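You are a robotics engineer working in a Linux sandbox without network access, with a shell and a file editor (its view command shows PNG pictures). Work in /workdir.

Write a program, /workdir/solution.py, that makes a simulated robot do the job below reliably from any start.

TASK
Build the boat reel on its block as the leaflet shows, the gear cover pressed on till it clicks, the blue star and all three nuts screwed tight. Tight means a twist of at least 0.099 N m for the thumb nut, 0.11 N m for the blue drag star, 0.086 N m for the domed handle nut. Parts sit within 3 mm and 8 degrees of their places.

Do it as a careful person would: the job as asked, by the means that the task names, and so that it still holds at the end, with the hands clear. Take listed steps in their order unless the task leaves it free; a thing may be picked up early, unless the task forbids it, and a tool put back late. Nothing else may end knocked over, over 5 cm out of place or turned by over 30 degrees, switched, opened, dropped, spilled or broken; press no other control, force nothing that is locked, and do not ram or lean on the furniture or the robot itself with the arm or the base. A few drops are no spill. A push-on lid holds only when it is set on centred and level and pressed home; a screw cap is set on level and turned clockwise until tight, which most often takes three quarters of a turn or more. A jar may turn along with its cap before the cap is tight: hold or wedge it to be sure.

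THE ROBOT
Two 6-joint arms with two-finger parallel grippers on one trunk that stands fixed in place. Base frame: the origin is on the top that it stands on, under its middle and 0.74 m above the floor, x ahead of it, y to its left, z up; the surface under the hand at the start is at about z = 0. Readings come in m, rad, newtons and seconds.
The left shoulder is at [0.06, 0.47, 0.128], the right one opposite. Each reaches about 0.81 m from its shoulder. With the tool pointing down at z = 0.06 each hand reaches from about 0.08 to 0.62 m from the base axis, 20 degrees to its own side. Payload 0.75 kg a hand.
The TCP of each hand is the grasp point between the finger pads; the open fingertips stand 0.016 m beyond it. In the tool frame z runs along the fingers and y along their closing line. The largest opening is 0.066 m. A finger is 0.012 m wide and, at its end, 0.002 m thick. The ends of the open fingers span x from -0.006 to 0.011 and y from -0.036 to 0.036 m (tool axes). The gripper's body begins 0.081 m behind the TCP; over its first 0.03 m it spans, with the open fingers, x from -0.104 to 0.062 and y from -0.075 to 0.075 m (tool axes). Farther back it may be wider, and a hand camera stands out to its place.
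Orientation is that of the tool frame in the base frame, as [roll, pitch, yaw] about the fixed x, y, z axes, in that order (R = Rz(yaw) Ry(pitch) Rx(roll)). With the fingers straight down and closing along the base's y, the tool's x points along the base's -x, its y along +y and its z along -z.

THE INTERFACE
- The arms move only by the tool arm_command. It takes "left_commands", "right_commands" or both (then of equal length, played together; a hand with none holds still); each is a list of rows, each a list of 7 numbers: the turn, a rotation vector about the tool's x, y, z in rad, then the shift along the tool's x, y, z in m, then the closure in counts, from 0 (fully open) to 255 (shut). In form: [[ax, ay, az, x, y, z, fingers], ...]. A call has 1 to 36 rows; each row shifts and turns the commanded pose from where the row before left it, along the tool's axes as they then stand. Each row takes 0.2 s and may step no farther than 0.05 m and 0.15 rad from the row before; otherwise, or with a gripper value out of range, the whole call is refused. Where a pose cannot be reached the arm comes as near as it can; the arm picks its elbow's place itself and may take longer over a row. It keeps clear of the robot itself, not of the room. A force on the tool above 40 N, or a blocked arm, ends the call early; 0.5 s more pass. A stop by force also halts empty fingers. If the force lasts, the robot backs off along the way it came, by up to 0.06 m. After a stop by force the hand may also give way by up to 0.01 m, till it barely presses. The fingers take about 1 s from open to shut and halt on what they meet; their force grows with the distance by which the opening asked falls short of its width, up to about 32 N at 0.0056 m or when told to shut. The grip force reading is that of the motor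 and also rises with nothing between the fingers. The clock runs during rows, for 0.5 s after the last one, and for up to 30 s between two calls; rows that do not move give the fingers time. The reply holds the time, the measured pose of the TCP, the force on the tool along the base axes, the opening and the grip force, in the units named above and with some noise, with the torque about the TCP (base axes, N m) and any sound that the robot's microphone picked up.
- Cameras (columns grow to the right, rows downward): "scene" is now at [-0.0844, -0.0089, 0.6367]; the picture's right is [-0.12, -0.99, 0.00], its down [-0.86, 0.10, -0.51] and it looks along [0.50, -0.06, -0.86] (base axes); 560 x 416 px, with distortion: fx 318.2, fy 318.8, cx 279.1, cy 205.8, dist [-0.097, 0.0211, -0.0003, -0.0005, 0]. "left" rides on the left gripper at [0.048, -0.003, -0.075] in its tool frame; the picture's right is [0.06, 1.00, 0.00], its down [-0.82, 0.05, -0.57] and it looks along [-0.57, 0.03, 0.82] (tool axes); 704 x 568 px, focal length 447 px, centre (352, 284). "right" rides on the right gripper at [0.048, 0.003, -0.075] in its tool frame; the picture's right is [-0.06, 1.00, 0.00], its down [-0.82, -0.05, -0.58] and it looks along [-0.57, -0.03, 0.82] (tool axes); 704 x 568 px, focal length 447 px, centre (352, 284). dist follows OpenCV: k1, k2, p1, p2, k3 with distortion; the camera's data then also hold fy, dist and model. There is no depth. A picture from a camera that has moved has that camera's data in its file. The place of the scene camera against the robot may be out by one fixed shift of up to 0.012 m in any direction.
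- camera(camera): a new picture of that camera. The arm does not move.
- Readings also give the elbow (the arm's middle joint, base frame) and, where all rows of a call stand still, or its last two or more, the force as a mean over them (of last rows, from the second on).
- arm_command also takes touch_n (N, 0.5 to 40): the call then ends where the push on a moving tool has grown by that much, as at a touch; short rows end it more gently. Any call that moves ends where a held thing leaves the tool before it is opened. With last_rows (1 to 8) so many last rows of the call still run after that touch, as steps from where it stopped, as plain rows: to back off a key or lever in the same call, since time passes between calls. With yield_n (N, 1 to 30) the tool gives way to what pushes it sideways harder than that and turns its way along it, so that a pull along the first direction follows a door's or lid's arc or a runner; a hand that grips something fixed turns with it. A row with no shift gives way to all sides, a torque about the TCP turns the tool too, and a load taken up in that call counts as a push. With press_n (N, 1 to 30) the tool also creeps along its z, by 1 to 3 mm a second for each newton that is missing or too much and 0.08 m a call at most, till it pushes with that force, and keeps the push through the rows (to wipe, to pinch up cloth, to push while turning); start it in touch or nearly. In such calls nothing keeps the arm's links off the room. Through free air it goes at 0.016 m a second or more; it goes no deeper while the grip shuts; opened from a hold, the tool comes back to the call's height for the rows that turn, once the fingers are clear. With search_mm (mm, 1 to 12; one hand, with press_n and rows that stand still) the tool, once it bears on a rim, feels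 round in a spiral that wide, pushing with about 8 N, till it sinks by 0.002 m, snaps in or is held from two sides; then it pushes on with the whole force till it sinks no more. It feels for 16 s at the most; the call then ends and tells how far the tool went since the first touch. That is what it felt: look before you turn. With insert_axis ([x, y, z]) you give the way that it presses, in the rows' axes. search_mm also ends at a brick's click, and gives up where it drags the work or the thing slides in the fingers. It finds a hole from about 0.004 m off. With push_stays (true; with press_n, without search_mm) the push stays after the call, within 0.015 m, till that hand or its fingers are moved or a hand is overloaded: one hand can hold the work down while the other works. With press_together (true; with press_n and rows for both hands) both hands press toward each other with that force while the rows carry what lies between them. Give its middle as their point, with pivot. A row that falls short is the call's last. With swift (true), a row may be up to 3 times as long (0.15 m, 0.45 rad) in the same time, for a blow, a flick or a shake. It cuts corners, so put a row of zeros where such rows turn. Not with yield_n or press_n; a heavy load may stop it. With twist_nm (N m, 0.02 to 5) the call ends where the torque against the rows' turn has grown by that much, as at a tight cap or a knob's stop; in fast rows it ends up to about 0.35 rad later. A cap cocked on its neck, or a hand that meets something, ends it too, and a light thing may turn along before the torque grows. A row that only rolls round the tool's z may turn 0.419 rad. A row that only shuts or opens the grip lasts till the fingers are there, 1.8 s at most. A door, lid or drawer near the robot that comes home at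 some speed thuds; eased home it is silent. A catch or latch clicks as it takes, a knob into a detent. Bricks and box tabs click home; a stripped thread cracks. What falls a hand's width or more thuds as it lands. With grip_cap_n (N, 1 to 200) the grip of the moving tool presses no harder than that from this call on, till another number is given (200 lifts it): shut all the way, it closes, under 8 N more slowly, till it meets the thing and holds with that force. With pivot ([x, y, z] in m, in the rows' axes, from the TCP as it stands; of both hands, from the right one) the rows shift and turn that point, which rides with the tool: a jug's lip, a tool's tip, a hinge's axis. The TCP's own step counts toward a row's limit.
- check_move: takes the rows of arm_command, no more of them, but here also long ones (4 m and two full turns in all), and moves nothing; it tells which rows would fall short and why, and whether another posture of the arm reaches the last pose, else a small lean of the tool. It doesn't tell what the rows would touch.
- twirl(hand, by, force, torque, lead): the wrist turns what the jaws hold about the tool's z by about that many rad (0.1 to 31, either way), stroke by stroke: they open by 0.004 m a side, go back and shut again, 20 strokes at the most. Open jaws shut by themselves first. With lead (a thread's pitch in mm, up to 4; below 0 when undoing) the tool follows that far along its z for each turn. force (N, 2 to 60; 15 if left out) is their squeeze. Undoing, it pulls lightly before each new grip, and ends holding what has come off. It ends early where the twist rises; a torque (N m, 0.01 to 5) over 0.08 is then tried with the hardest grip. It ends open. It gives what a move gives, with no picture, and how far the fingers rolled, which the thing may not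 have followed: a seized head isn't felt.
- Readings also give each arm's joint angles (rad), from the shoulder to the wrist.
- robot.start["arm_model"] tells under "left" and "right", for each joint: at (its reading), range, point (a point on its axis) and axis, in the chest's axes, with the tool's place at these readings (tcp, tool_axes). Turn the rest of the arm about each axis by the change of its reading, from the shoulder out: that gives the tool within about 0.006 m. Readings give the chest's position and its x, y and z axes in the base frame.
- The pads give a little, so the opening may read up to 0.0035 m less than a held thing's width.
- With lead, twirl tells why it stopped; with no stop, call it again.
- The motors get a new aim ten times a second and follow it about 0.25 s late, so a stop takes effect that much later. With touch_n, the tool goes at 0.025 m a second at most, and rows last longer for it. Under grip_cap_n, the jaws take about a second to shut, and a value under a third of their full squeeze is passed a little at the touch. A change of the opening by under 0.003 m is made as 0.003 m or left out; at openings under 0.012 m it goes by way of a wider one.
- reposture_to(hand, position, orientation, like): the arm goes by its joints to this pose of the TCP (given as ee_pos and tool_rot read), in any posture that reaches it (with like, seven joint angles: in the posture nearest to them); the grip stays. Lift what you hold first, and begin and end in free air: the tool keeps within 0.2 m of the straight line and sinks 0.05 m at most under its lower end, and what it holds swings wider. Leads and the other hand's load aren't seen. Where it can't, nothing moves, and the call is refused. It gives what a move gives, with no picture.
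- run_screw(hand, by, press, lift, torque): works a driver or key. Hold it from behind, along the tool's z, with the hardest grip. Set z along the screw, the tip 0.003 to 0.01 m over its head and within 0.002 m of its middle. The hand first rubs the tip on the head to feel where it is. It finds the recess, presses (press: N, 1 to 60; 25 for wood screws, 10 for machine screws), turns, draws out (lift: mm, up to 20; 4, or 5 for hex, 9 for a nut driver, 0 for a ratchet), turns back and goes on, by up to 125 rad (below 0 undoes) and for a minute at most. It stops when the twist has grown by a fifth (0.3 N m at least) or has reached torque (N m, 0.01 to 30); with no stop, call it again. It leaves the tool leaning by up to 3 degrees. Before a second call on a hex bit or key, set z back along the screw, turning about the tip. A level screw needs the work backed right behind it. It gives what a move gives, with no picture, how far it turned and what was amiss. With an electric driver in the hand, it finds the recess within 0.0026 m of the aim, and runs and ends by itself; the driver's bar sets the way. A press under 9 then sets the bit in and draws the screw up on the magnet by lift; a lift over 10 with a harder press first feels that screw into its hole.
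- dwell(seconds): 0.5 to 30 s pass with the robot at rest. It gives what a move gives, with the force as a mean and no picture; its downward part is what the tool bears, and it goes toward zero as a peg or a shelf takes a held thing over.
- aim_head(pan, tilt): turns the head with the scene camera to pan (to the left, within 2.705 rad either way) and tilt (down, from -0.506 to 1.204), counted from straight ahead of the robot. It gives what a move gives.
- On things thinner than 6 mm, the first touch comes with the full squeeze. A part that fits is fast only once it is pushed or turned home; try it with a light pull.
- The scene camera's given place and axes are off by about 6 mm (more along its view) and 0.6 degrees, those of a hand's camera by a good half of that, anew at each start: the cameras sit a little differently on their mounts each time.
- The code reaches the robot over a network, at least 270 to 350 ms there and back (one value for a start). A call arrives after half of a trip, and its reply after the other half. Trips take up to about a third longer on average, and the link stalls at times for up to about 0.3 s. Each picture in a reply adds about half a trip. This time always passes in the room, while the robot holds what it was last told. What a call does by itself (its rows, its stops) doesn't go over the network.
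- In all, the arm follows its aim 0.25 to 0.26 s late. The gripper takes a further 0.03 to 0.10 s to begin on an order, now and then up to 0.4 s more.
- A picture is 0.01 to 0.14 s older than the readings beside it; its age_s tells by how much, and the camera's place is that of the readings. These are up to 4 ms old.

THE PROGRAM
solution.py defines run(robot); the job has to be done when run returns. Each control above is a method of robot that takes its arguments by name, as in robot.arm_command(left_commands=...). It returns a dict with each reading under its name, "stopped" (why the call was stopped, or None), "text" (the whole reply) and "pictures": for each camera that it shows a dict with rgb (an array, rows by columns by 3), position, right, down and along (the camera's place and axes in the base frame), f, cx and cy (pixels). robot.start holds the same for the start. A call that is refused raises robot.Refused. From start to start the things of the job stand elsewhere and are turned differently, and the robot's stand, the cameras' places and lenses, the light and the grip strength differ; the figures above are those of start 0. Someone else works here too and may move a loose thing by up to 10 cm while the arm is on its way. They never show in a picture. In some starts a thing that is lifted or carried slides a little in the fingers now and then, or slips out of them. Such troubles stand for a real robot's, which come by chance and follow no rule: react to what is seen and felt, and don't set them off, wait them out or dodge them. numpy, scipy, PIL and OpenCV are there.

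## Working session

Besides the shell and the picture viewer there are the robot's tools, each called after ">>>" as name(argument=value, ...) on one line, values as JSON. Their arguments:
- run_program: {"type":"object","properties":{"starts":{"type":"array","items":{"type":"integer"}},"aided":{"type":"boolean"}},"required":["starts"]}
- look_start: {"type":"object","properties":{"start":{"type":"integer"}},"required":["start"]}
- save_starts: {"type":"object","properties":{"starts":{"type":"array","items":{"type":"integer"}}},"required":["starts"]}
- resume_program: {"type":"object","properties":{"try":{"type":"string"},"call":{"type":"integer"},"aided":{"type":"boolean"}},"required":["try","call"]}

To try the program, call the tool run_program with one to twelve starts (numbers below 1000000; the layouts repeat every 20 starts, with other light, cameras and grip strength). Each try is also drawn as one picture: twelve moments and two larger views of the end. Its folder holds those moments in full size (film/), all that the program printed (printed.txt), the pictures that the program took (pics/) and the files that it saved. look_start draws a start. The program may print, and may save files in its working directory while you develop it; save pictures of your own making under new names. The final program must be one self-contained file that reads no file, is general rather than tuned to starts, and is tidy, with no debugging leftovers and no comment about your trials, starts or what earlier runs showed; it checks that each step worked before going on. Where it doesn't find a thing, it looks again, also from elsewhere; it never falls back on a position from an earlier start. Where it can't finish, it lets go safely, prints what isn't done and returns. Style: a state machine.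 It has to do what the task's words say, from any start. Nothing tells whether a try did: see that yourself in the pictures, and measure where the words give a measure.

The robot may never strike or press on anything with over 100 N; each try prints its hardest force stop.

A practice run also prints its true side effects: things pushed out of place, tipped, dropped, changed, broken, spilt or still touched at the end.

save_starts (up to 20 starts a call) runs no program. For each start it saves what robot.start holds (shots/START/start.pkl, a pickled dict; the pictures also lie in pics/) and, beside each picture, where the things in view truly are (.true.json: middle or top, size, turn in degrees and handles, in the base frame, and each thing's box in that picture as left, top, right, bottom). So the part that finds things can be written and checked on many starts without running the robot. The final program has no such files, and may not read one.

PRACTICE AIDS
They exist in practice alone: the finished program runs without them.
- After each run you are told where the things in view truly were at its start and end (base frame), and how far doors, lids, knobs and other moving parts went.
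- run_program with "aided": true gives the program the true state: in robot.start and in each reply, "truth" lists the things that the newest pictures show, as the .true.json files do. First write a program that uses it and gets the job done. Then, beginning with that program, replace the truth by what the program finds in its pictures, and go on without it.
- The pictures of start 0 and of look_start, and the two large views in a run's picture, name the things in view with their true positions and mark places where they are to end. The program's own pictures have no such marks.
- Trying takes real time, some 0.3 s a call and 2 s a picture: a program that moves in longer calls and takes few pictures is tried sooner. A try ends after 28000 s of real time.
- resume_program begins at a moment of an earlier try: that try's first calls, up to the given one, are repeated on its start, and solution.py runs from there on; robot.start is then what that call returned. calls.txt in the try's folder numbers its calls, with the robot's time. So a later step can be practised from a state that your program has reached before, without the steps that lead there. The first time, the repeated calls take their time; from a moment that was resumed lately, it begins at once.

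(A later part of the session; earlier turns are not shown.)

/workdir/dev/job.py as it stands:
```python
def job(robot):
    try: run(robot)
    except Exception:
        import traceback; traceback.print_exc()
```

>>> run_program(starts=[20,21,22,23,24,5,26,27,28,30,12,39], aided=true)

```text
start 20: the program ran to its end; ended at 9080 s after 2770 calls; force stops 0; side effects: none; picture: runs/032_start20/film.png
truly, at the start (base frame, m): spool with yellow line middle [0.159, 0.206, 0.034], turned 8.0 degrees; side plate middle [0.29, 0.128, 0.053], turned -90.0 degrees; steel pinion middle [0.379, -0.131, 0.021], turned 68.0 degrees; brass main gear middle [0.38, 0.12, 0.019], turned -90.0 degrees; black drag disc middle [0.375, 0.035, 0.023], turned -90.0 degrees; steel drag disc middle [0.375, -0.05, 0.023], turned -90.0 degrees; brass spacer sleeve middle [0.324, -0.324, 0.022], turned -74.0 degrees; crank handle middle [0.37, -0.2, 0.034], turned -90.0 degrees; thumb nut middle [0.305, 0.257, 0.008], turned -80.0 degrees; thumb nut middle [0.265, 0.275, 0.008], turned -56.0 degrees; black gear cover middle [0.267, -0.337, 0.021], turned -90.0 degrees; blue drag star middle [0.19, -0.246, 0.026], turned -90.0 degrees; domed handle nut middle [0.1, -0.223, 0.007], turned -4.0 degrees; boat reel frame middle [0.23, -0.058, 0.061], turned -90.0 degrees; boat reel board middle [0.29, -0.05, 0.013], turned -90.0 degrees; boat reel leaflet middle [0.56, -0.033, 0.133], turned -88.0 degrees
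truly, at the end (base frame, m): spool with yellow line middle [0.224, -0.054, 0.063], turned -159.0 degrees; side plate middle [0.225, -0.067, 0.117], turned -84.0 degrees; steel pinion middle [0.412, -0.059, 0.021], turned 62.0 degrees; brass main gear middle [0.227, -0.08, 0.097], turned -39.0 degrees; black drag disc middle [0.375, 0.035, 0.023], turned -90.0 degrees; steel drag disc middle [0.375, -0.05, 0.023], turned -90.0 degrees; brass spacer sleeve middle [0.324, -0.324, 0.022], turned -74.0 degrees; crank handle middle [0.37, -0.2, 0.034], turned -90.0 degrees; thumb nut middle [0.244, -0.029, 0.1], turned 154.0 degrees; thumb nut middle [0.2, -0.034, 0.1], turned 148.0 degrees; black gear cover middle [0.267, -0.338, 0.021], turned -90.0 degrees; blue drag star middle [0.19, -0.247, 0.026], turned -90.0 degrees; domed handle nut middle [0.1, -0.223, 0.007], turned -4.0 degrees

start 21: the program ran to its end; ended at 2059 s after 859 calls; force stops 0; side effects: none; picture: runs/032_start21/film.png
truly, at the start (base frame, m): spool with yellow line middle [0.269, 0.352, 0.026], turned 131.0 degrees; side plate middle [0.29, 0.228, 0.053], turned -90.0 degrees; steel pinion middle [0.339, 0.032, 0.021], turned 171.0 degrees; brass main gear middle [0.38, 0.22, 0.019], turned -90.0 degrees; black drag disc middle [0.375, 0.135, 0.023], turned -90.0 degrees; steel drag disc middle [0.375, 0.05, 0.023], turned -90.0 degrees; brass spacer sleeve middle [0.238, -0.244, 0.008], turned 63.0 degrees; crank handle middle [0.37, -0.1, 0.034], turned -90.0 degrees; thumb nut middle [0.336, 0.335, 0.007], turned 180.0 degrees; thumb nut middle [0.435, 0.295, 0.022], turned -167.0 degrees; black gear cover middle [0.375, -0.215, 0.025], turned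 93.0 degrees; blue drag star middle [0.19, -0.146, 0.026], turned -90.0 degrees; domed handle nut middle [0.3, -0.248, 0.007], turned 158.0 degrees; boat reel frame middle [0.23, 0.042, 0.061], turned -90.0 degrees; boat reel board middle [0.29, 0.05, 0.013], turned -90.0 degrees; boat reel leaflet middle [0.565, 0.049, 0.133], turned -88.0 degrees
truly, at the end (base frame, m): spool with yellow line middle [0.23, 0.051, 0.063], turned 134.0 degrees; side plate middle [0.23, 0.039, 0.117], turned -90.0 degrees; steel pinion middle [0.23, 0.05, 0.099], turned -157.0 degrees; brass main gear middle [0.231, 0.025, 0.097], turned -180.0 degrees; black drag disc middle [0.231, 0.025, 0.103], turned 150.0 degrees; steel drag disc middle [0.231, 0.026, 0.107], turned -90.0 degrees; crank handle middle [0.231, 0.026, 0.151], turned -91.0 degrees; thumb nut middle [0.208, 0.073, 0.1], turned -92.0 degrees; thumb nut middle [0.252, 0.073, 0.1], turned 152.0 degrees; black gear cover middle [0.23, 0.032, 0.104], turned -89.0 degrees; blue drag star middle [0.23, 0.027, 0.131], turned 112.0 degrees; domed handle nut middle [0.23, 0.026, 0.148], turned 56.0 degrees

start 22: the program ran to its end; ended at 6653 s after 2154 calls; force stops 0; side effects: none; picture: runs/032_start22/film.png
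truly, at the start (base frame, m): spool with yellow line middle [0.113, 0.278, 0.026], turned -108.0 degrees; side plate middle [0.29, 0.178, 0.053], turned -90.0 degrees; steel pinion middle [0.356, -0.069, 0.021], turned -148.0 degrees; brass main gear middle [0.38, 0.17, 0.019], turned -90.0 degrees; black drag disc middle [0.375, 0.085, 0.023], turned -90.0 degrees; steel drag disc middle [0.375, 0.0, 0.023], turned -90.0 degrees; brass spacer sleeve middle [0.303, -0.262, 0.022], turned -141.0 degrees; crank handle middle [0.37, -0.15, 0.034], turned -90.0 degrees; thumb nut middle [0.234, 0.274, 0.022], turned -179.0 degrees; thumb nut middle [0.423, 0.152, 0.022], turned -40.0 degrees; black gear cover middle [0.213, -0.305, 0.011], turned 161.0 degrees; blue drag star middle [0.19, -0.196, 0.026], turned -90.0 degrees; domed handle nut middle [0.122, -0.196, 0.007], turned 45.0 degrees; boat reel frame middle [0.23, -0.008, 0.061], turned -90.0 degrees; boat reel board middle [0.29, 0.0, 0.013], turned -90.0 degrees; boat reel leaflet middle [0.572, 0.016, 0.133], turned -89.0 degrees
truly, at the end (base frame, m): spool with yellow line middle [0.23, 0.0, 0.063], turned 0.0 degrees; side plate middle [0.23, -0.012, 0.117], turned -90.0 degrees; steel pinion middle [0.231, 0.0, 0.099], turned -160.0 degrees; brass main gear middle [0.23, -0.024, 0.097], turned 0.0 degrees; black drag disc middle [0.23, -0.025, 0.103], turned -10.0 degrees; steel drag disc middle [0.23, -0.025, 0.107], turned -75.0 degrees; crank handle middle [0.23, -0.024, 0.151], turned 89.0 degrees; thumb nut middle [0.252, 0.023, 0.1], turned -137.0 degrees; thumb nut middle [0.208, 0.023, 0.1], turned 52.0 degrees; black gear cover middle [0.231, -0.019, 0.105], turned -99.0 degrees;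 blue drag star middle [0.23, -0.026, 0.131], turned -63.0 degrees; domed handle nut middle [0.23, -0.025, 0.148], turned -128.0 degrees

start 23: the program ran to its end; ended at 2407 s after 1011 calls; force stops 0; side effects: none; picture: runs/032_start23/film.png
truly, at the start (base frame, m): spool with yellow line middle [0.141, 0.334, 0.02], turned 88.0 degrees; side plate middle [0.24, 0.178, 0.053], turned -90.0 degrees; steel pinion middle [0.3, 0.049, 0.021], turned 58.0 degrees; brass main gear middle [0.33, 0.17, 0.019], turned -90.0 degrees; black drag disc middle [0.325, 0.085, 0.023], turned -90.0 degrees; steel drag disc middle [0.325, 0.0, 0.023], turned -90.0 degrees; brass spacer sleeve middle [0.169, 0.085, 0.022], turned 119.0 degrees; crank handle middle [0.32, -0.15, 0.034], turned -90.0 degrees; thumb nut middle [0.072, -0.122, 0.008], turned -120.0 degrees; thumb nut middle [0.12, 0.303, 0.008], turned -149.0 degrees; black gear cover middle [0.263, -0.303, 0.018], turned 103.0 degrees; blue drag star middle [0.14, -0.196, 0.026], turned -90.0 degrees; domed handle nut middle [0.093, -0.078, 0.021], turned -177.0 degrees; boat reel leaflet middle [0.518, -0.056, 0.133], turned -93.0 degrees
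truly, at the end (base frame, m): spool with yellow line middle [0.18, 0.001, 0.063], turned -166.0 degrees; side plate middle [0.18, -0.012, 0.117], turned -90.0 degrees; steel drag disc middle [0.18, -0.025, 0.107], turned 90.0 degrees; brass spacer sleeve middle [0.18, -0.025, 0.117], turned 131.0 degrees; crank handle middle [0.18, -0.025, 0.151], turned 89.0 degrees; thumb nut middle [0.202, 0.023, 0.1], turned 67.0 degrees; thumb nut middle [0.158, 0.023, 0.1], turned 132.0 degrees; black gear cover middle [0.18, -0.018, 0.104], turned -90.0 degrees; blue drag star middle [0.179, -0.025, 0.131], turned -147.0 degrees; domed handle nut middle [0.18, -0.025, 0.148], turned 158.0 degrees

start 24: the program ran to its end; ended at 2530 s after 1027 calls; force stops 1, the hardest at 40 N; side effects: none; picture: runs/032_start24/film.png
truly, at the start (base frame, m): spool with yellow line middle [0.062, 0.232, 0.02], turned 111.0 degrees; side plate middle [0.24, 0.178, 0.053], turned -90.0 degrees; steel pinion middle [0.362, 0.102, 0.021], turned 124.0 degrees; brass main gear middle [0.33, 0.17, 0.019], turned -90.0 degrees; black drag disc middle [0.325, 0.085, 0.023], turned -90.0 degrees; steel drag disc middle [0.325, 0.0, 0.023], turned -90.0 degrees; brass spacer sleeve middle [0.095, 0.15, 0.022], turned -58.0 degrees; crank handle middle [0.32, -0.15, 0.034], turned -90.0 degrees; thumb nut middle [0.21, 0.321, 0.008], turned 101.0 degrees; thumb nut middle [0.423, 0.04, 0.008], turned 64.0 degrees; black gear cover middle [0.171, -0.283, 0.022], turned 62.0 degrees; blue drag star middle [0.14, -0.196, 0.026], turned -90.0 degrees; domed handle nut middle [0.091, -0.026, 0.021], turned -139.0 degrees
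truly, at the end (base frame, m): spool with yellow line middle [0.18, 0.0, 0.063], turned 171.0 degrees; side plate middle [0.179, -0.012, 0.117], turned -91.0 degrees; steel drag disc middle [0.179, -0.025, 0.107], turned -60.0 degrees; brass spacer sleeve middle [0.18, -0.025, 0.117], turned -3.0 degrees; crank handle middle [0.179, -0.025, 0.151], turned 88.0 degrees; thumb nut middle [0.202, 0.023, 0.1], turned -19.0 degrees; thumb nut middle [0.158, 0.023, 0.1], turned 10.0 degrees; black gear cover middle [0.179, -0.019, 0.104], turned -91.0 degrees; blue drag star middle [0.178, -0.026, 0.131], turned -132.0 degrees; domed handle nut middle [0.179, -0.025, 0.148], turned 86.0 degrees

start 5: the program ran to its end; ended at 2049 s after 878 calls; force stops 0; side effects: none; picture: runs/032_start5/film.png
truly, at the start (base frame, m): spool with yellow line middle [0.234, 0.262, 0.02], turned 136.0 degrees; side plate middle [0.29, 0.128, 0.053], turned -90.0 degrees; steel pinion middle [0.412, -0.086, 0.021], turned -72.0 degrees; brass main gear middle [0.38, 0.12, 0.019], turned -90.0 degrees; black drag disc middle [0.375, 0.035, 0.023], turned -90.0 degrees; steel drag disc middle [0.375, -0.05, 0.023], turned -90.0 degrees; brass spacer sleeve middle [0.272, -0.231, 0.022], turned -118.0 degrees; crank handle middle [0.37, -0.2, 0.034], turned -90.0 degrees; thumb nut middle [0.3, 0.215, 0.022], turned 178.0 degrees; thumb nut middle [0.426, 0.076, 0.022], turned -134.0 degrees; black gear cover middle [0.096, -0.22, 0.011], turned -29.0 degrees; blue drag star middle [0.19, -0.246, 0.026], turned -90.0 degrees; domed handle nut middle [0.428, -0.219, 0.021], turned 153.0 degrees; boat reel frame middle [0.23, -0.058, 0.061], turned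 -90.0 degrees; boat reel board middle [0.29, -0.05, 0.013], turned -90.0 degrees; boat reel leaflet middle [0.561, -0.103, 0.133], turned -91.0 degrees
truly, at the end (base frame, m): spool with yellow line middle [0.233, -0.048, 0.063], turned 129.0 degrees; side plate middle [0.232, -0.059, 0.117], turned -88.0 degrees; brass main gear middle [0.232, -0.072, 0.097], turned -59.0 degrees; black drag disc middle [0.232, -0.072, 0.103], turned -89.0 degrees; crank handle middle [0.232, -0.072, 0.151], turned 92.0 degrees; thumb nut middle [0.253, -0.023, 0.1], turned 40.0 degrees; thumb nut middle [0.209, -0.025, 0.1], turned -164.0 degrees; black gear cover middle [0.232, -0.065, 0.104], turned -88.0 degrees; blue drag star middle [0.232, -0.071, 0.131], turned 106.0 degrees; domed handle nut middle [0.232, -0.072, 0.148], turned 75.0 degrees

start 26: the program ran to its end; ended at 2140 s after 902 calls; force stops 0; side effects: none; picture: runs/032_start26/film.png
truly, at the start (base frame, m): spool with yellow line middle [0.145, 0.175, 0.034], turned -90.0 degrees; side plate middle [0.24, 0.228, 0.053], turned -90.0 degrees; steel pinion middle [0.285, 0.107, 0.021], turned 125.0 degrees; brass main gear middle [0.33, 0.22, 0.019], turned -90.0 degrees; black drag disc middle [0.325, 0.135, 0.023], turned -90.0 degrees; steel drag disc middle [0.325, 0.05, 0.023], turned -90.0 degrees; brass spacer sleeve middle [0.267, -0.246, 0.008], turned 61.0 degrees; crank handle middle [0.32, -0.1, 0.034], turned -90.0 degrees; thumb nut middle [0.276, 0.309, 0.022], turned 153.0 degrees; thumb nut middle [0.08, 0.319, 0.007], turned -88.0 degrees; black gear cover middle [0.061, -0.182, 0.018], turned 175.0 degrees; blue drag star middle [0.14, -0.146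, 0.026], turned -90.0 degrees; domed handle nut middle [0.213, -0.237, 0.007], turned -130.0 degrees; boat reel leaflet middle [0.51, -0.001, 0.133], turned -90.0 degrees; boat reel board middle [0.24, 0.05, 0.013], turned -90.0 degrees; boat reel frame middle [0.18, 0.042, 0.061], turned -90.0 degrees
truly, at the end (base frame, m): spool with yellow line middle [0.18, 0.051, 0.063], turned 148.0 degrees; side plate middle [0.18, 0.038, 0.117], turned -90.0 degrees; crank handle middle [0.181, 0.026, 0.151], turned 101.0 degrees; thumb nut middle [0.202, 0.074, 0.1], turned 67.0 degrees; thumb nut middle [0.158, 0.074, 0.1], turned 101.0 degrees; black gear cover middle [0.18, 0.032, 0.104], turned -90.0 degrees; blue drag star middle [0.179, 0.025, 0.131], turned -144.0 degrees; domed handle nut middle [0.18, 0.025, 0.148], turned -152.0 degrees

start 27: the program ran to its end; ended at 2016 s after 847 calls; force stops 0; side effects: none; picture: runs/032_start27/film.png
truly, at the start (base frame, m): spool with yellow line middle [0.111, 0.158, 0.034], turned 142.0 degrees; side plate middle [0.24, 0.178, 0.053], turned -90.0 degrees; steel pinion middle [0.289, 0.037, 0.021], turned -51.0 degrees; brass main gear middle [0.33, 0.17, 0.019], turned -90.0 degrees; black drag disc middle [0.325, 0.085, 0.023], turned -90.0 degrees; steel drag disc middle [0.325, 0.0, 0.023], turned -90.0 degrees; brass spacer sleeve middle [0.085, -0.285, 0.007], turned -28.0 degrees; crank handle middle [0.32, -0.15, 0.034], turned -90.0 degrees; thumb nut middle [0.338, 0.249, 0.022], turned -150.0 degrees; thumb nut middle [0.074, 0.272, 0.008], turned -29.0 degrees; black gear cover middle [0.277, -0.295, 0.019], turned -40.0 degrees; blue drag star middle [0.14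, -0.196, 0.026], turned -90.0 degrees; domed handle nut middle [0.219, -0.137, 0.021], turned -18.0 degrees; boat reel frame middle [0.18, -0.008, 0.061], turned -90.0 degrees; boat reel board middle [0.24, 0.0, 0.013], turned -90.0 degrees; boat reel leaflet middle [0.518, 0.056, 0.133], turned -94.0 degrees
truly, at the end (base frame, m): spool with yellow line middle [0.18, 0.001, 0.063], turned 111.0 degrees; side plate middle [0.18, -0.012, 0.117], turned -90.0 degrees; steel pinion middle [0.181, 0.0, 0.099], turned -7.0 degrees; brass main gear middle [0.18, -0.024, 0.097], turned -66.0 degrees; black drag disc middle [0.18, -0.024, 0.103], turned 142.0 degrees; steel drag disc middle [0.18, -0.024, 0.107], turned 74.0 degrees; crank handle middle [0.179, -0.025, 0.151], turned 88.0 degrees; thumb nut middle [0.202, 0.024, 0.1], turned -153.0 degrees; thumb nut middle [0.158, 0.023, 0.1], turned -77.0 degrees; black gear cover middle [0.18, -0.018, 0.104], turned -90.0 degrees; blue drag star middle [0.179, -0.023, 0.131], turned 126.0 degrees; domed handle nut middle [0.18, -0.024, 0.148], turned 162.0 degrees

start 28: the program ran to its end; ended at 4782 s after 1614 calls; force stops 5, the hardest at 54 N; side effects: none; picture: runs/032_start28/film.png
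truly, at the start (base frame, m): spool with yellow line middle [0.045, -0.122, 0.02], turned 92.0 degrees; side plate middle [0.24, 0.228, 0.053], turned -90.0 degrees; steel pinion middle [0.255, 0.15, 0.021], turned -90.0 degrees; brass main gear middle [0.33, 0.22, 0.019], turned -90.0 degrees; black drag disc middle [0.325, 0.135, 0.023], turned -90.0 degrees; steel drag disc middle [0.325, 0.05, 0.023], turned -90.0 degrees; brass spacer sleeve middle [0.114, -0.195, 0.022], turned 120.0 degrees; crank handle middle [0.32, -0.1, 0.034], turned -90.0 degrees; thumb nut middle [0.366, 0.102, 0.022], turned -37.0 degrees; thumb nut middle [0.059, 0.273, 0.008], turned 66.0 degrees; black gear cover middle [0.374, -0.132, 0.025], turned -85.0 degrees; blue drag star middle [0.14, -0.146, 0.026], turned -90.0 degrees; domed handle nut middle [0.248, -0.115, 0.021], turned -156.0 degrees; boat reel leaflet middle [0.52, 0.047, 0.133], turned -89.0 degrees; boat reel board middle [0.24, 0.05, 0.013], turned -90.0 degrees; boat reel frame middle [0.18, 0.042, 0.061], turned -90.0 degrees
truly, at the end (base frame, m): spool with yellow line middle [0.167, 0.031, 0.063], turned 139.0 degrees; side plate middle [0.177, 0.038, 0.117], turned 34.0 degrees; crank handle middle [0.32, -0.1, 0.034], turned -90.0 degrees; thumb nut middle [0.135, 0.036, 0.1], turned 118.0 degrees; thumb nut middle [0.16, 0.0, 0.1], turned -58.0 degrees; black gear cover middle [0.182, 0.042, 0.104], turned 34.0 degrees; blue drag star middle [0.189, 0.045, 0.131], turned 0.0 degrees; domed handle nut middle [0.248, -0.115, 0.021], turned -156.0 degrees

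start 30: the program ran to its end; ended at 1974 s after 853 calls; force stops 0; side effects: none; picture: runs/032_start30/film.png
truly, at the start (base frame, m): spool with yellow line middle [0.108, 0.193, 0.034], turned -117.0 degrees; side plate middle [0.24, 0.228, 0.053], turned -90.0 degrees; steel pinion middle [0.365, -0.026, 0.021], turned -38.0 degrees; brass main gear middle [0.33, 0.22, 0.019], turned -90.0 degrees; black drag disc middle [0.325, 0.135, 0.023], turned -90.0 degrees; steel drag disc middle [0.325, 0.05, 0.023], turned -90.0 degrees; brass spacer sleeve middle [0.094, -0.049, 0.022], turned -100.0 degrees; crank handle middle [0.32, -0.1, 0.034], turned -90.0 degrees; thumb nut middle [0.249, 0.348, 0.007], turned -180.0 degrees; thumb nut middle [0.371, 0.153, 0.022], turned -162.0 degrees; black gear cover middle [0.12, -0.241, 0.02], turned 43.0 degrees; blue drag star middle [0.14, -0.146, 0.026], turned -90.0 degrees; domed handle nut middle [0.226, -0.098, 0.021], turned 46.0 degrees; boat reel leaflet middle [0.51, 0.025, 0.133], turned -88.0 degrees; boat reel board middle [0.24, 0.05, 0.013], turned -90.0 degrees; boat reel frame middle [0.18, 0.042, 0.061], turned -90.0 degrees
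truly, at the end (base frame, m): spool with yellow line middle [0.18, 0.051, 0.063], turned 99.0 degrees; side plate middle [0.18, 0.038, 0.117], turned -90.0 degrees; crank handle middle [0.18, 0.025, 0.151], turned 90.0 degrees; thumb nut middle [0.158, 0.074, 0.1], turned -5.0 degrees; black gear cover middle [0.18, 0.032, 0.104], turned -90.0 degrees; blue drag star middle [0.179, 0.025, 0.131], turned -158.0 degrees; domed handle nut middle [0.18, 0.025, 0.148], turned -26.0 degrees

start 12: the program ran to its end; ended at 2552 s after 1106 calls; force stops 0; side effects: none; picture: runs/032_start12/film.png
truly, at the start (base frame, m): spool with yellow line middle [0.124, 0.303, 0.02], turned 165.0 degrees; side plate middle [0.24, 0.178, 0.053], turned -90.0 degrees; steel pinion middle [0.266, 0.012, 0.021], turned 18.0 degrees; brass main gear middle [0.33, 0.17, 0.019], turned -90.0 degrees; black drag disc middle [0.325, 0.085, 0.023], turned -90.0 degrees; steel drag disc middle [0.325, 0.0, 0.023], turned -90.0 degrees; brass spacer sleeve middle [0.366, -0.224, 0.022], turned -129.0 degrees; crank handle middle [0.32, -0.15, 0.034], turned -90.0 degrees; thumb nut middle [0.246, 0.286, 0.007], turned 0.0 degrees; thumb nut middle [0.335, 0.218, 0.022], turned -2.0 degrees; black gear cover middle [0.257, -0.287, 0.021], turned 90.0 degrees; blue drag star middle [0.14, -0.196, 0.026], turned -90.0 degrees; domed handle nut middle [0.162, -0.292, 0.007], turned -4.0 degrees; boat reel leaflet middle [0.521, -0.061, 0.133], turned -87.0 degrees; boat reel board middle [0.24, 0.0, 0.013], turned -90.0 degrees; boat reel frame middle [0.18, -0.008, 0.061], turned -90.0 degrees
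truly, at the end (base frame, m): spool with yellow line middle [0.181, 0.001, 0.063], turned -104.0 degrees; side plate middle [0.181, -0.012, 0.117], turned -90.0 degrees; steel pinion middle [0.181, 0.001, 0.099], turned 23.0 degrees; brass main gear middle [0.181, -0.024, 0.097], turned 30.0 degrees; black drag disc middle [0.181, -0.024, 0.103], turned 90.0 degrees; crank handle middle [0.181, -0.025, 0.151], turned -91.0 degrees; thumb nut middle [0.158, 0.024, 0.1], turned -16.0 degrees; thumb nut middle [0.202, 0.024, 0.1], turned 99.0 degrees; black gear cover middle [0.181, -0.018, 0.104], turned -89.0 degrees; blue drag star middle [0.18, -0.026, 0.131], turned -102.0 degrees; domed handle nut middle [0.181, -0.025, 0.148], turned -129.0 degrees

start 39: the program ran to its end; ended at 2243 s after 971 calls; force stops 0; side effects: none; picture: runs/032_start39/film.png
truly, at the start (base frame, m): spool with yellow line middle [0.459, 0.234, 0.034], turned -146.0 degrees; side plate middle [0.34, 0.178, 0.053], turned -90.0 degrees; steel pinion middle [0.42, -0.06, 0.021], turned 94.0 degrees; brass main gear middle [0.43, 0.17, 0.019], turned -90.0 degrees; black drag disc middle [0.425, 0.085, 0.023], turned -90.0 degrees; steel drag disc middle [0.425, 0.0, 0.023], turned -90.0 degrees; brass spacer sleeve middle [0.194, -0.065, 0.022], turned 0.0 degrees; crank handle middle [0.42, -0.15, 0.034], turned -90.0 degrees; thumb nut middle [0.314, 0.304, 0.008], turned 124.0 degrees; thumb nut middle [0.18, 0.164, 0.007], turned -90.0 degrees; black gear cover middle [0.388, -0.302, 0.018], turned 98.0 degrees; blue drag star middle [0.24, -0.196, 0.026], turned -90.0 degrees; domed handle nut middle [0.284, -0.14, 0.021], turned -158.0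 degrees; boat reel frame middle [0.28, -0.008, 0.061], turned -90.0 degrees; boat reel board middle [0.34, 0.0, 0.013], turned -90.0 degrees; boat reel leaflet middle [0.61, -0.006, 0.133], turned -90.0 degrees
truly, at the end (base frame, m): spool with yellow line middle [0.28, 0.001, 0.063], turned -101.0 degrees; side plate middle [0.28, -0.012, 0.117], turned -90.0 degrees; steel pinion middle [0.28, 0.0, 0.099], turned 139.0 degrees; brass main gear middle [0.28, -0.025, 0.097], turned -18.0 degrees; black drag disc middle [0.28, -0.025, 0.103], turned 74.0 degrees; steel drag disc middle [0.281, -0.025, 0.107], turned -31.0 degrees; brass spacer sleeve middle [0.28, -0.025, 0.117], turned 24.0 degrees; crank handle middle [0.28, -0.025, 0.151], turned -74.0 degrees; thumb nut middle [0.302, 0.023, 0.1], turned -50.0 degrees; thumb nut middle [0.258, 0.023, 0.1], turned -110.0 degrees; black gear cover middle [0.28, -0.018, 0.104], turned -90.0 degrees; blue drag star middle [0.281, -0.024, 0.131], turned 20.0 degrees; domed handle nut middle [0.28, -0.025, 0.148], turned -141.0 degrees
```

```bash
cd /workdir/runs; for d in 032_*; do echo "== $d: $(tail -1 $d/log.txt | cut -c1-100) | $(grep -a '^FINISH' $d/log.txt | tail -1)"; grep -a "^[A-Z_]*: \|Traceback\|Error" $d/log.txt | cut -c1-100 | uniq -c | head -8; done; ls 032_start21 | grep -v "^L\|^ck"
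```

```text
== 032_start12: The reel is built. | FINISH  t=2542 call 1104 cpu 156 real 3413
      1 CARRY: the pinion lay badly in the fingers
      2 CARRY: the black disc is not to be made out between the fingers
      4 CARRY: the black disc lay badly in the fingers
      1 PICK: the domed nut is not where it was
== 032_start20: Not done: main gear, pinion, black disc, steel disc, gear cover, sleeve, drag star, crank, domed nut | FINISH main gear t=9065 call 2768 cpu 972 real 8513
      1 FIT: the main gear does not go on to its pin
      1 FIT: the main gear is not to be made out between the fingers
      8 CHOOSE: the main gear is not to be found
== 032_start21: The reel is built. | FINISH  t=2049 call 857 cpu 107 real 2764
      1 CARRY: the crank lay badly in the fingers
== 032_start22: The reel is built. | FINISH  t=6644 call 2152 cpu 522 real 7229
      1 FIT: the spool does not go on to its pin
      4 CHOOSE: the black disc is not to be found
      1 CARRY: the steel disc lay badly in the fingers
      1 CARRY: the crank lay badly in the fingers
      2 CARRY: the crank is not to be made out between the fingers
== 032_start23: The reel is built. | FINISH  t=2398 call 1009 cpu 131 real 3093
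      1 CARRY: the domed nut lay badly in the fingers
      1 PICK: the arm was stopped on its way
      1 CARRY: the pinion lay badly in the fingers
      2 CARRY: the steel disc lay badly in the fingers
== 032_start24: The reel is built. | FINISH  t=2520 call 1025 cpu 142 real 3427
      1 PICK: the thumb nut is not where it was
      1 SET_DOWN: the thumb nut is not where it was
      1 CARRY: the pinion lay badly in the fingers
== 032_start26: The reel is built. | FINISH  t=2130 call 900 cpu 119 real 2865
      1 SCREW: the drag star is not where it was
      1 CARRY: the crank lay badly in the fingers
== 032_start27: The reel is built. | FINISH  t=2006 call 845 cpu 98 real 2689
== 032_start28: Not done: drag star, crank, domed nut | FINISH drag star t=4775 call 1612 cpu 426 real 5124
      2 PICK: the thumb nut is not where it was
      1 CARRY: the black disc lay badly in the fingers
      1 SCREW: the stroke with the drag star was cut short
      3 CARRY: the arm was stopped on its way
      1 PICK: the move with the drag star was cut short
      2 SEARCH: the arm was stopped on its way
      1 PICK: the move with the drag star was cut short
      2 SEARCH: the arm was stopped on its way
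== 032_start30: The reel is built. | FINISH  t=1965 call 851 cpu 124 real 2860
      1 PICK: the thumb nut is not where it was
== 032_start39: The reel is built. | FINISH  t=2234 call 969 cpu 129 real 3076
      1 PICK: the move with the side plate was cut short
      1 PICK: the thumb nut is not where it was
      1 FIT: the black disc does not go on to its pin
      1 CARRY: the black disc lay badly in the fingers
      1 SCREW: the drag star is not where it was
== 032_start5: The reel is built. | FINISH  t=2040 call 876 cpu 101 real 2877
      1 CARRY: the crank lay badly in the fingers
      1 FIT: the crank is not to be made out between the fingers
      1 CARRY: the crank is not to be made out between the fingers
calls.txt
film
film.png
log.txt
pics
printed.txt
rec.pkl
solution.py
```

```bash
cd /workdir; wc -l src/*.py dev/*.py; cat solution.py; ls runs | tail -20
```

```text
    16 src/00_head.py
    79 src/10_geometry.py
   126 src/20_shapes.py
   161 src/30_vision.py
   126 src/35_parts.py
   118 src/40_belief.py
   326 src/50_arm.py
   141 src/52_kinds.py
   239 src/55_plan.py
   136 src/58_find.py
   173 src/60_cell.py
   144 src/65_search.py
   295 src/70_hand.py
   194 src/80_job.py
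    59 dev/ba.py
    17 dev/fit1.py
    19 dev/fit2.py
    36 dev/fit3.py
    37 dev/fit5.py
    34 dev/fit_fingers.py
    45 dev/harness.py
     4 dev/job.py
    19 dev/kin.py
    49 dev/lib.py
   101 dev/model0.py
    42 dev/model1.py
     8 dev/replay.py
     7 dev/sv.py
    15 dev/t1.py
    10 dev/t10.py
    16 dev/t11.py
    18 dev/t12.py
    12 dev/t13.py
    24 dev/t2.py
    21 dev/t3.py
    14 dev/t4.py
    22 dev/t5.py
    19 dev/t6.py
    14 dev/t7.py
    19 dev/t8.py
    11 dev/t9.py
    46 dev/t_fake.py
    18 dev/t_find.py
    34 dev/t_plan.py
    21 dev/t_spots.py
    18 dev/track.py
    14 dev/truthpose.py
    11 dev/views.py
    31 dev/x1.py
    74 dev/x2.py
    69 dev/x3.py
    37 dev/xlib.py
  3339 total
import sys; sys.path.insert(0,'/workdir/dev')
import os; os.environ["OMP_NUM_THREADS"]=os.environ["OPENBLAS_NUM_THREADS"]="1"
import lib, harness
exec(open('/workdir/dev/x3.py').read(),lib.__dict__)
exec(open('/workdir/dev/job.py').read(),lib.__dict__)
def run(robot):
    sys.stdout=sys.stderr=open("log.txt","w",buffering=1)
    lib.job(harness.Recorder(robot))
029_start8
030_start0
030_start12
030_start3
030_start4
030_start6
030_start7
031_start4
032_start12
032_start20
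032_start21
032_start22
032_start23
032_start24
032_start26
032_start27
032_start28
032_start30
032_start39
032_start5
```

```bash
cd /workdir; cat src/70_hand.py
```

```text
# ---------------------------------------------------------------- handling one part

PITCH = 1 * MM
LONG_STROKE, SHORT_STROKE = 4.9, 0.6
FIRST_ROLL, LAST_ROLL = -2.2, 2.8


class Handling:
    """What one arm does with one part."""

    def __init__(self, cell, arm, part):
        self.cell, self.arm, self.part, self.kind = cell, arm, part, part.kind
        self.seat, self.target, self.width = None, Pose(), part.kind.width
        self.origin, self.rest, self.puzzles = None, part.pose, 0

    @property
    def place(self):
        """Where the part is to go: target counts from its seat, if it has one."""
        return self.cell.place_of(self.seat) * self.target if self.seat else self.target

    @property
    def offset(self):
        """The part's pose as seen from where it is to go."""
        return self.place.inv() * self.part.pose

    @property
    def held(self):
        return self.part.carrier is self.arm and self.arm.gap > 2.5 * MM

    @property
    def firm(self):
        """Whether the fingers are shut across the part as they should be."""
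        return -4.5 * MM < self.arm.gap - self.width < 3 * MM and self.puzzles < 2

    def holding(self, up):
        """The tool pose at which the held part is that far over its place."""
        return self.place.shifted(up * (self.place.R[:, 2] if self.seat else UP)) * self.part.place.value.inv()

    def look(self):
        view = self.cell.look(self.arm)
        share, length = view.support[self.part]
        if self.held and share < 0.62 and length > 8:
            self.refind(view)
        elif self.part in view.absent:
            raise Trouble(f"the {self.kind.name} is not where it was")
        return view

    def refind(self, view):
        """See how the part lies after it has slid between the fingers."""
        arm, part, pad = self.arm, self.part, Pose(np.array([2.5, 0, 12]) * MM)
        known = [body for body in self.cell.bodies() if body is not part]
        slides = [Pose(np.array([x, 0, z]) * MM, rot_y(turn * DEG))
                  for x in (-3.5, 0, 3.5) for z in (-3, 0, 3, 6) for turn in (-24, -12, 0, 12, 24)]
        best = max((Sighting(self.kind, arm.pose * pad * slide * pad.inv() * part.place.value, True, [view], known)
                    for slide in slides), key=lambda sighting: sighting.worth)
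        if best.worth < FAINT:
            self.puzzles += 1
            raise Trouble(f"the {self.kind.name} is not to be made out between the fingers")
        part.place.value = arm.pose.inv() * best.pose
        self.cell.belief.forget(part.place, spread(1, 2))
        self.cell.look(arm)

    def check(self):
        if self.arm.diverted or (self.part.carrier is self.arm and not self.held):
            raise Trouble(f"the move with the {self.kind.name} was cut short")

    def opening(self, tool):
        """The widest handy gap for which the fingers have room at this tool pose."""
        terrain = self.cell.terrain(self.part)
        for spare in (14, 11, 8, 6):
            gap = min(self.width + spare * MM, OPEN)
            if terrain.headroom(finger_points(self.width, gap), tool.p[None], tool.R[None], (3,))[0][0] > 0.9 * MM:
                break
        return gap

    def reach(self, goal, gap):
        """Come down to a tool pose, which goal() gives anew after each look, with the fingers that far apart."""
        def over(up):
            return goal().shifted(up * approach(goal().R))

        self.cell.travel(self.arm, over(HOVER))
        self.arm.grip(gap, 0)
        for up, pace in ((0.4 * HOVER, 0.01), (0, 0.005)):
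            self.look()
            self.arm.go(over(up), pace=pace)
            self.check()

    def close(self):
        self.arm.grip(0)
        if not self.firm:
            raise Trouble(f"the fingers did not close on the {self.kind.name}")

    def pick(self, likeness, hold):
        arm, part = self.arm, self.part
        part.place.value, self.width, self.origin = likeness, hold.width, likeness * hold
        self.reach(lambda: part.pose * hold, self.opening(self.origin))
        self.look()
        arm.settle(part.pose * hold, TIP * UP, 0.6 * MM, 3)
        self.close()
        part.hand_to(arm)
        part.loosen(0.7, 1.5)
        self.look()
        self.rise(0.025)
        self.check()
        part.loosen(0.4, 1)
        self.look()

    def rise(self, way):
        self.arm.go(self.arm.pose.shifted(way * approach(self.arm.pose.R)), pace=0.008)

    def carry(self, up):
        """Bring the part over its place. Tells whether it still lies in the fingers as before."""
        before = self.part.place.value
        self.cell.travel(self.arm, self.holding(up + 12 * MM))
        self.check()
        self.part.loosen(0.6, 1.5)
        self.look()
        slide = before.inv() * self.part.place.value
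        if np.linalg.norm(slide(self.kind.grip) - self.kind.grip) > 2 * MM or slide.tilt > 4 * DEG:
            return False
        self.arm.go(self.holding(up + 1 * MM), pace=0.005)
        self.check()
        self.part.loosen(0.2, 0.5)
        self.look()
        return True

    def centre(self, up):
        """Hold the part exactly over its place."""
        for _ in range(3):
            self.arm.settle(self.holding(up), self.part.place.value.p, 0.35 * MM, 4)
            self.check()
            self.look()
            if np.linalg.norm(self.offset.p[:2]) < 0.45 * MM:
                break

    def lower(self, up):
        way = self.offset.p[2] - up
        if way > 0.5 * MM:
            self.arm.go(self.holding(up), pace=max(1.5 * MM, way / 10), free=False)
            self.check()

    def press(self, force, **options):
        """Push straight down on the part's place."""
        axis = self.arm.pose.R.T @ -self.place.R[:, 2]
        self.arm.send([self.arm.still] * (2 if options else 15), press_n=force, insert_axis=axis.tolist(), **options)
        self.part.loosen(0.7, 2)
        self.cell.jolt()
        self.look()

    def slide_on(self):
        """Lower the part along its pin, feeling for the way where it catches."""
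        seat = self.seat
        for rim in seat.rims:
            if self.offset.p[2] > rim + 4 * MM:
                self.lower(rim + 2 * MM)
            self.lower(max(rim - 5 * MM, seat.leave - 1.5 * MM))
            self.pass_down(max(rim - 1.7 * MM, seat.leave + 1 * MM))
        self.lower(seat.leave)
        self.pass_down(seat.leave + 2.5 * MM)

    def pass_down(self, height):
        if self.offset.p[2] > height:
            self.press(6, search_mm=2)
        if self.offset.p[2] > height:
            raise Trouble(f"the {self.kind.name} does not go on to its pin")

    def set_down(self):
        self.lower(-0.5 * MM)
        self.let_go()
        self.part.loosen(0.5, 0.5)
        self.look()

    def let_go(self):
        """Open the fingers and rise clear of the part."""
        self.arm.grip(self.opening(self.arm.pose), 1)
        if self.part.carrier is self.arm:
            self.part.hand_to(self.seat and self.cell.frame)
        self.rise(0.03)

    def lift_off(self):
        """Raise the held part, so far that it is off its pin if it was on it."""
        near = self.seat and np.linalg.norm(self.offset.p[:2]) < 0.02
        self.rise(max(self.seat.top - self.offset.p[2] if near else 0, 0) + 0.012)

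    def put_back(self):
        """Let the part go just over where it was taken from, however it lies in the fingers."""
        points = (self.origin * self.part.place.value)(self.part.shape.skin)
        up = max((self.cell.terrain().height(points) - points[:, 2]).max(), 0) + 1 * MM
        self.seat = None
        self.cell.travel(self.arm, self.origin.shifted((up + HOVER) * UP))
        self.arm.go(self.origin.shifted(up * UP), pace=0.005, free=False)
        self.let_go()

    def withdraw(self):
        """Get the hand clear of whatever it has shut on."""
        if self.arm.closure == 255:
            self.arm.grip(self.arm.gap + 8 * MM, 1)
        self.rise(0.035)

    def hints(self):
        """Groups of poses where the part may well be once it is out of the hand: where it lay, or on its pin."""
        groups = [[self.rest]]
        if self.seat:
            yaws = [self.offset.yaw + turn for turn in (0, -0.3, 0.3, -0.6, 0.6)][:1 if self.kind.twins == ROUND else None]
            groups.insert(0, [self.place * Pose(up * UP, rot_z(yaw)) for up in np.arange(0, self.seat.top + 2 * MM, 3 * MM) for yaw in yaws])
        return groups

    def leave_seated(self):
        """Let go, and see whether the part has come to lie on its seat."""
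        part = self.part
        self.let_go()
        part.place.value = self.cell.frame.pose.inv() * self.place * Pose(R=rot_z(self.offset.yaw))
        self.cell.belief.forget(part.place, spread(0.5, 1, 1.5, 2))
        self.cell.jolt()
        self.look()
        if not self.cell.sits_on(part, self.seat, SEATED):
            raise Trouble(f"the {self.kind.name} does not sit on its seat")

    def snap_on(self):
        """Press the cover home till it clicks: in the grip first, then with the fingertips on its top."""
        arm, part = self.arm, self.part
        for force in (20, 24):
            if self.held and not self.cell.clicked:
                self.press(force)
        if not self.cell.clicked:
            if self.held:
                self.let_go()
            top = (self.kind.height + 3 * MM) * UP
            R = upright(arm, part.pose(top), TIP * UP)[1]
            R = R @ rot_z(wrap(Pose(R=R @ DOWN).yaw - part.pose.yaw, math.pi))
            self.reach(lambda: Pose(part.pose(top) - R @ (TIP * UP), R), 0.025)
            self.press(30)
            self.rise(0.035)
        if not self.cell.clicked:
            raise Trouble(f"the {self.kind.name} has not clicked")

    def _rolled(self, R, roll, pivot, sunk=0.0):
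        """The tool rolled from the orientation R, with its point pivot on the part's axis."""
        R = R @ rot_z(roll)
        return Pose(self.place([0, 0, max(self.offset.p[2] - sunk, 0) + self.kind.grip[2]]) - R @ pivot, R)

    def _stroke(self, poses, twist):
        """Turn the nut by leading the tool through the poses. Tells whether the twist stopped it."""
        arm, part, first, roll = self.arm, self.part, self.arm.pose, self.arm.roll
        arm.drive([arm.joints_for(pose.p, pose.R) for pose in poses], free=False, rest=3, twist_nm=twist)
        turned = arm.roll - roll + wrap(-Pose(R=arm.pose.R @ first.R.T).yaw - arm.roll + roll)
        sunk = min(turned * PITCH / (2 * math.pi), max(self.offset.p[2], 0))
        part.place.value *= Pose(-sunk * UP, rot_z(-turned))
        part.loosen(0.2, 0.5, 0.5, 4)
        self.cell.jolt()
        if "torque" not in (arm.reply["stopped"] or "torque"):
            raise Trouble(f"the stroke with the {self.kind.name} was cut short")
        return bool(arm.reply["stopped"])

    def _regrip(self, R, roll, pivot):
        """Open, go round the nut to about that roll and take it anew."""
        arm, kind, centred = self.arm, self.kind, pivot * [1, 0, 1]
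        gap = min(2 * kind.radius + 10 * MM, OPEN)
        if kind.twins != ROUND:
            roll += wrap(Pose(R=R @ rot_z(roll) @ DOWN).yaw - self.part.pose.yaw + 0.3, 2 * math.pi / kind.twins) - 0.3
        if np.linalg.norm(arm.pose(pivot) - self._rolled(R, roll, pivot)(pivot)) > 0.015:
            self.reach(lambda: self._rolled(R, roll, pivot), gap)
        else:
            arm.grip(gap, 0)
            if abs(roll - arm.roll) > 0.3:
                arm.settle(self._rolled(R, arm.roll, centred), centred, 1.5 * MM, 1)
                arm.roll_to(roll)
        self.look()
        arm.settle(self._rolled(R, roll, pivot), pivot, 0.8 * MM, 3)
        self.close()

    def screw(self):
        """Turn the nut down its thread in long strokes, make sure of the stop with a fresh grip, then tighten it twice."""
        arm, part, kind = self.arm, self.part, self.kind
        if self.held:
            part.hand_to(self.cell.frame)
            axis = Pose(part.pose.p, self.place.R)
            poses = (axis * Pose(-turn * PITCH / (2 * math.pi) * UP, rot_z(-turn)) * axis.inv() * arm.pose
                     for turn in np.arange(0.144, LONG_STROKE, 0.144))
            poses = list(itertools.takewhile(lambda pose: arm.room(pose.p, pose.R) > 0.01, poses))
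            if len(poses) > 2:
                self._stroke(poses, 1.5 * kind.torque)
        pivot = np.array([0.5 * MM, -kind.grip[1], TIP - kind.depth * MM])
        R = upright(arm, self.place((self.seat.leave / 2 + kind.grip[2]) * UP), pivot)[1]
        stops, long_strokes = 0, 0
        while stops < 4:
            long_strokes += not stops
            if long_strokes > 16:
                raise Trouble(f"the {kind.name} does not get tight")
            pivot[0] = 2.5 * MM if stops else 0.5 * MM
            self._regrip(R, arm.roll if stops and arm.roll < 1.2 else FIRST_ROLL, pivot)
            way, step = (SHORT_STROKE, 0.06) if stops else (min(LONG_STROKE, LAST_ROLL - arm.roll), 0.144)
            stopped = self._stroke([self._rolled(R, arm.roll + turn, pivot, turn * PITCH / (2 * math.pi))
                                    for turn in np.arange(step, way, step)], (1.3 if stops < 2 else 2.1) * kind.torque)
            stops = stops + 1 if stopped or stops >= 2 else 0
```

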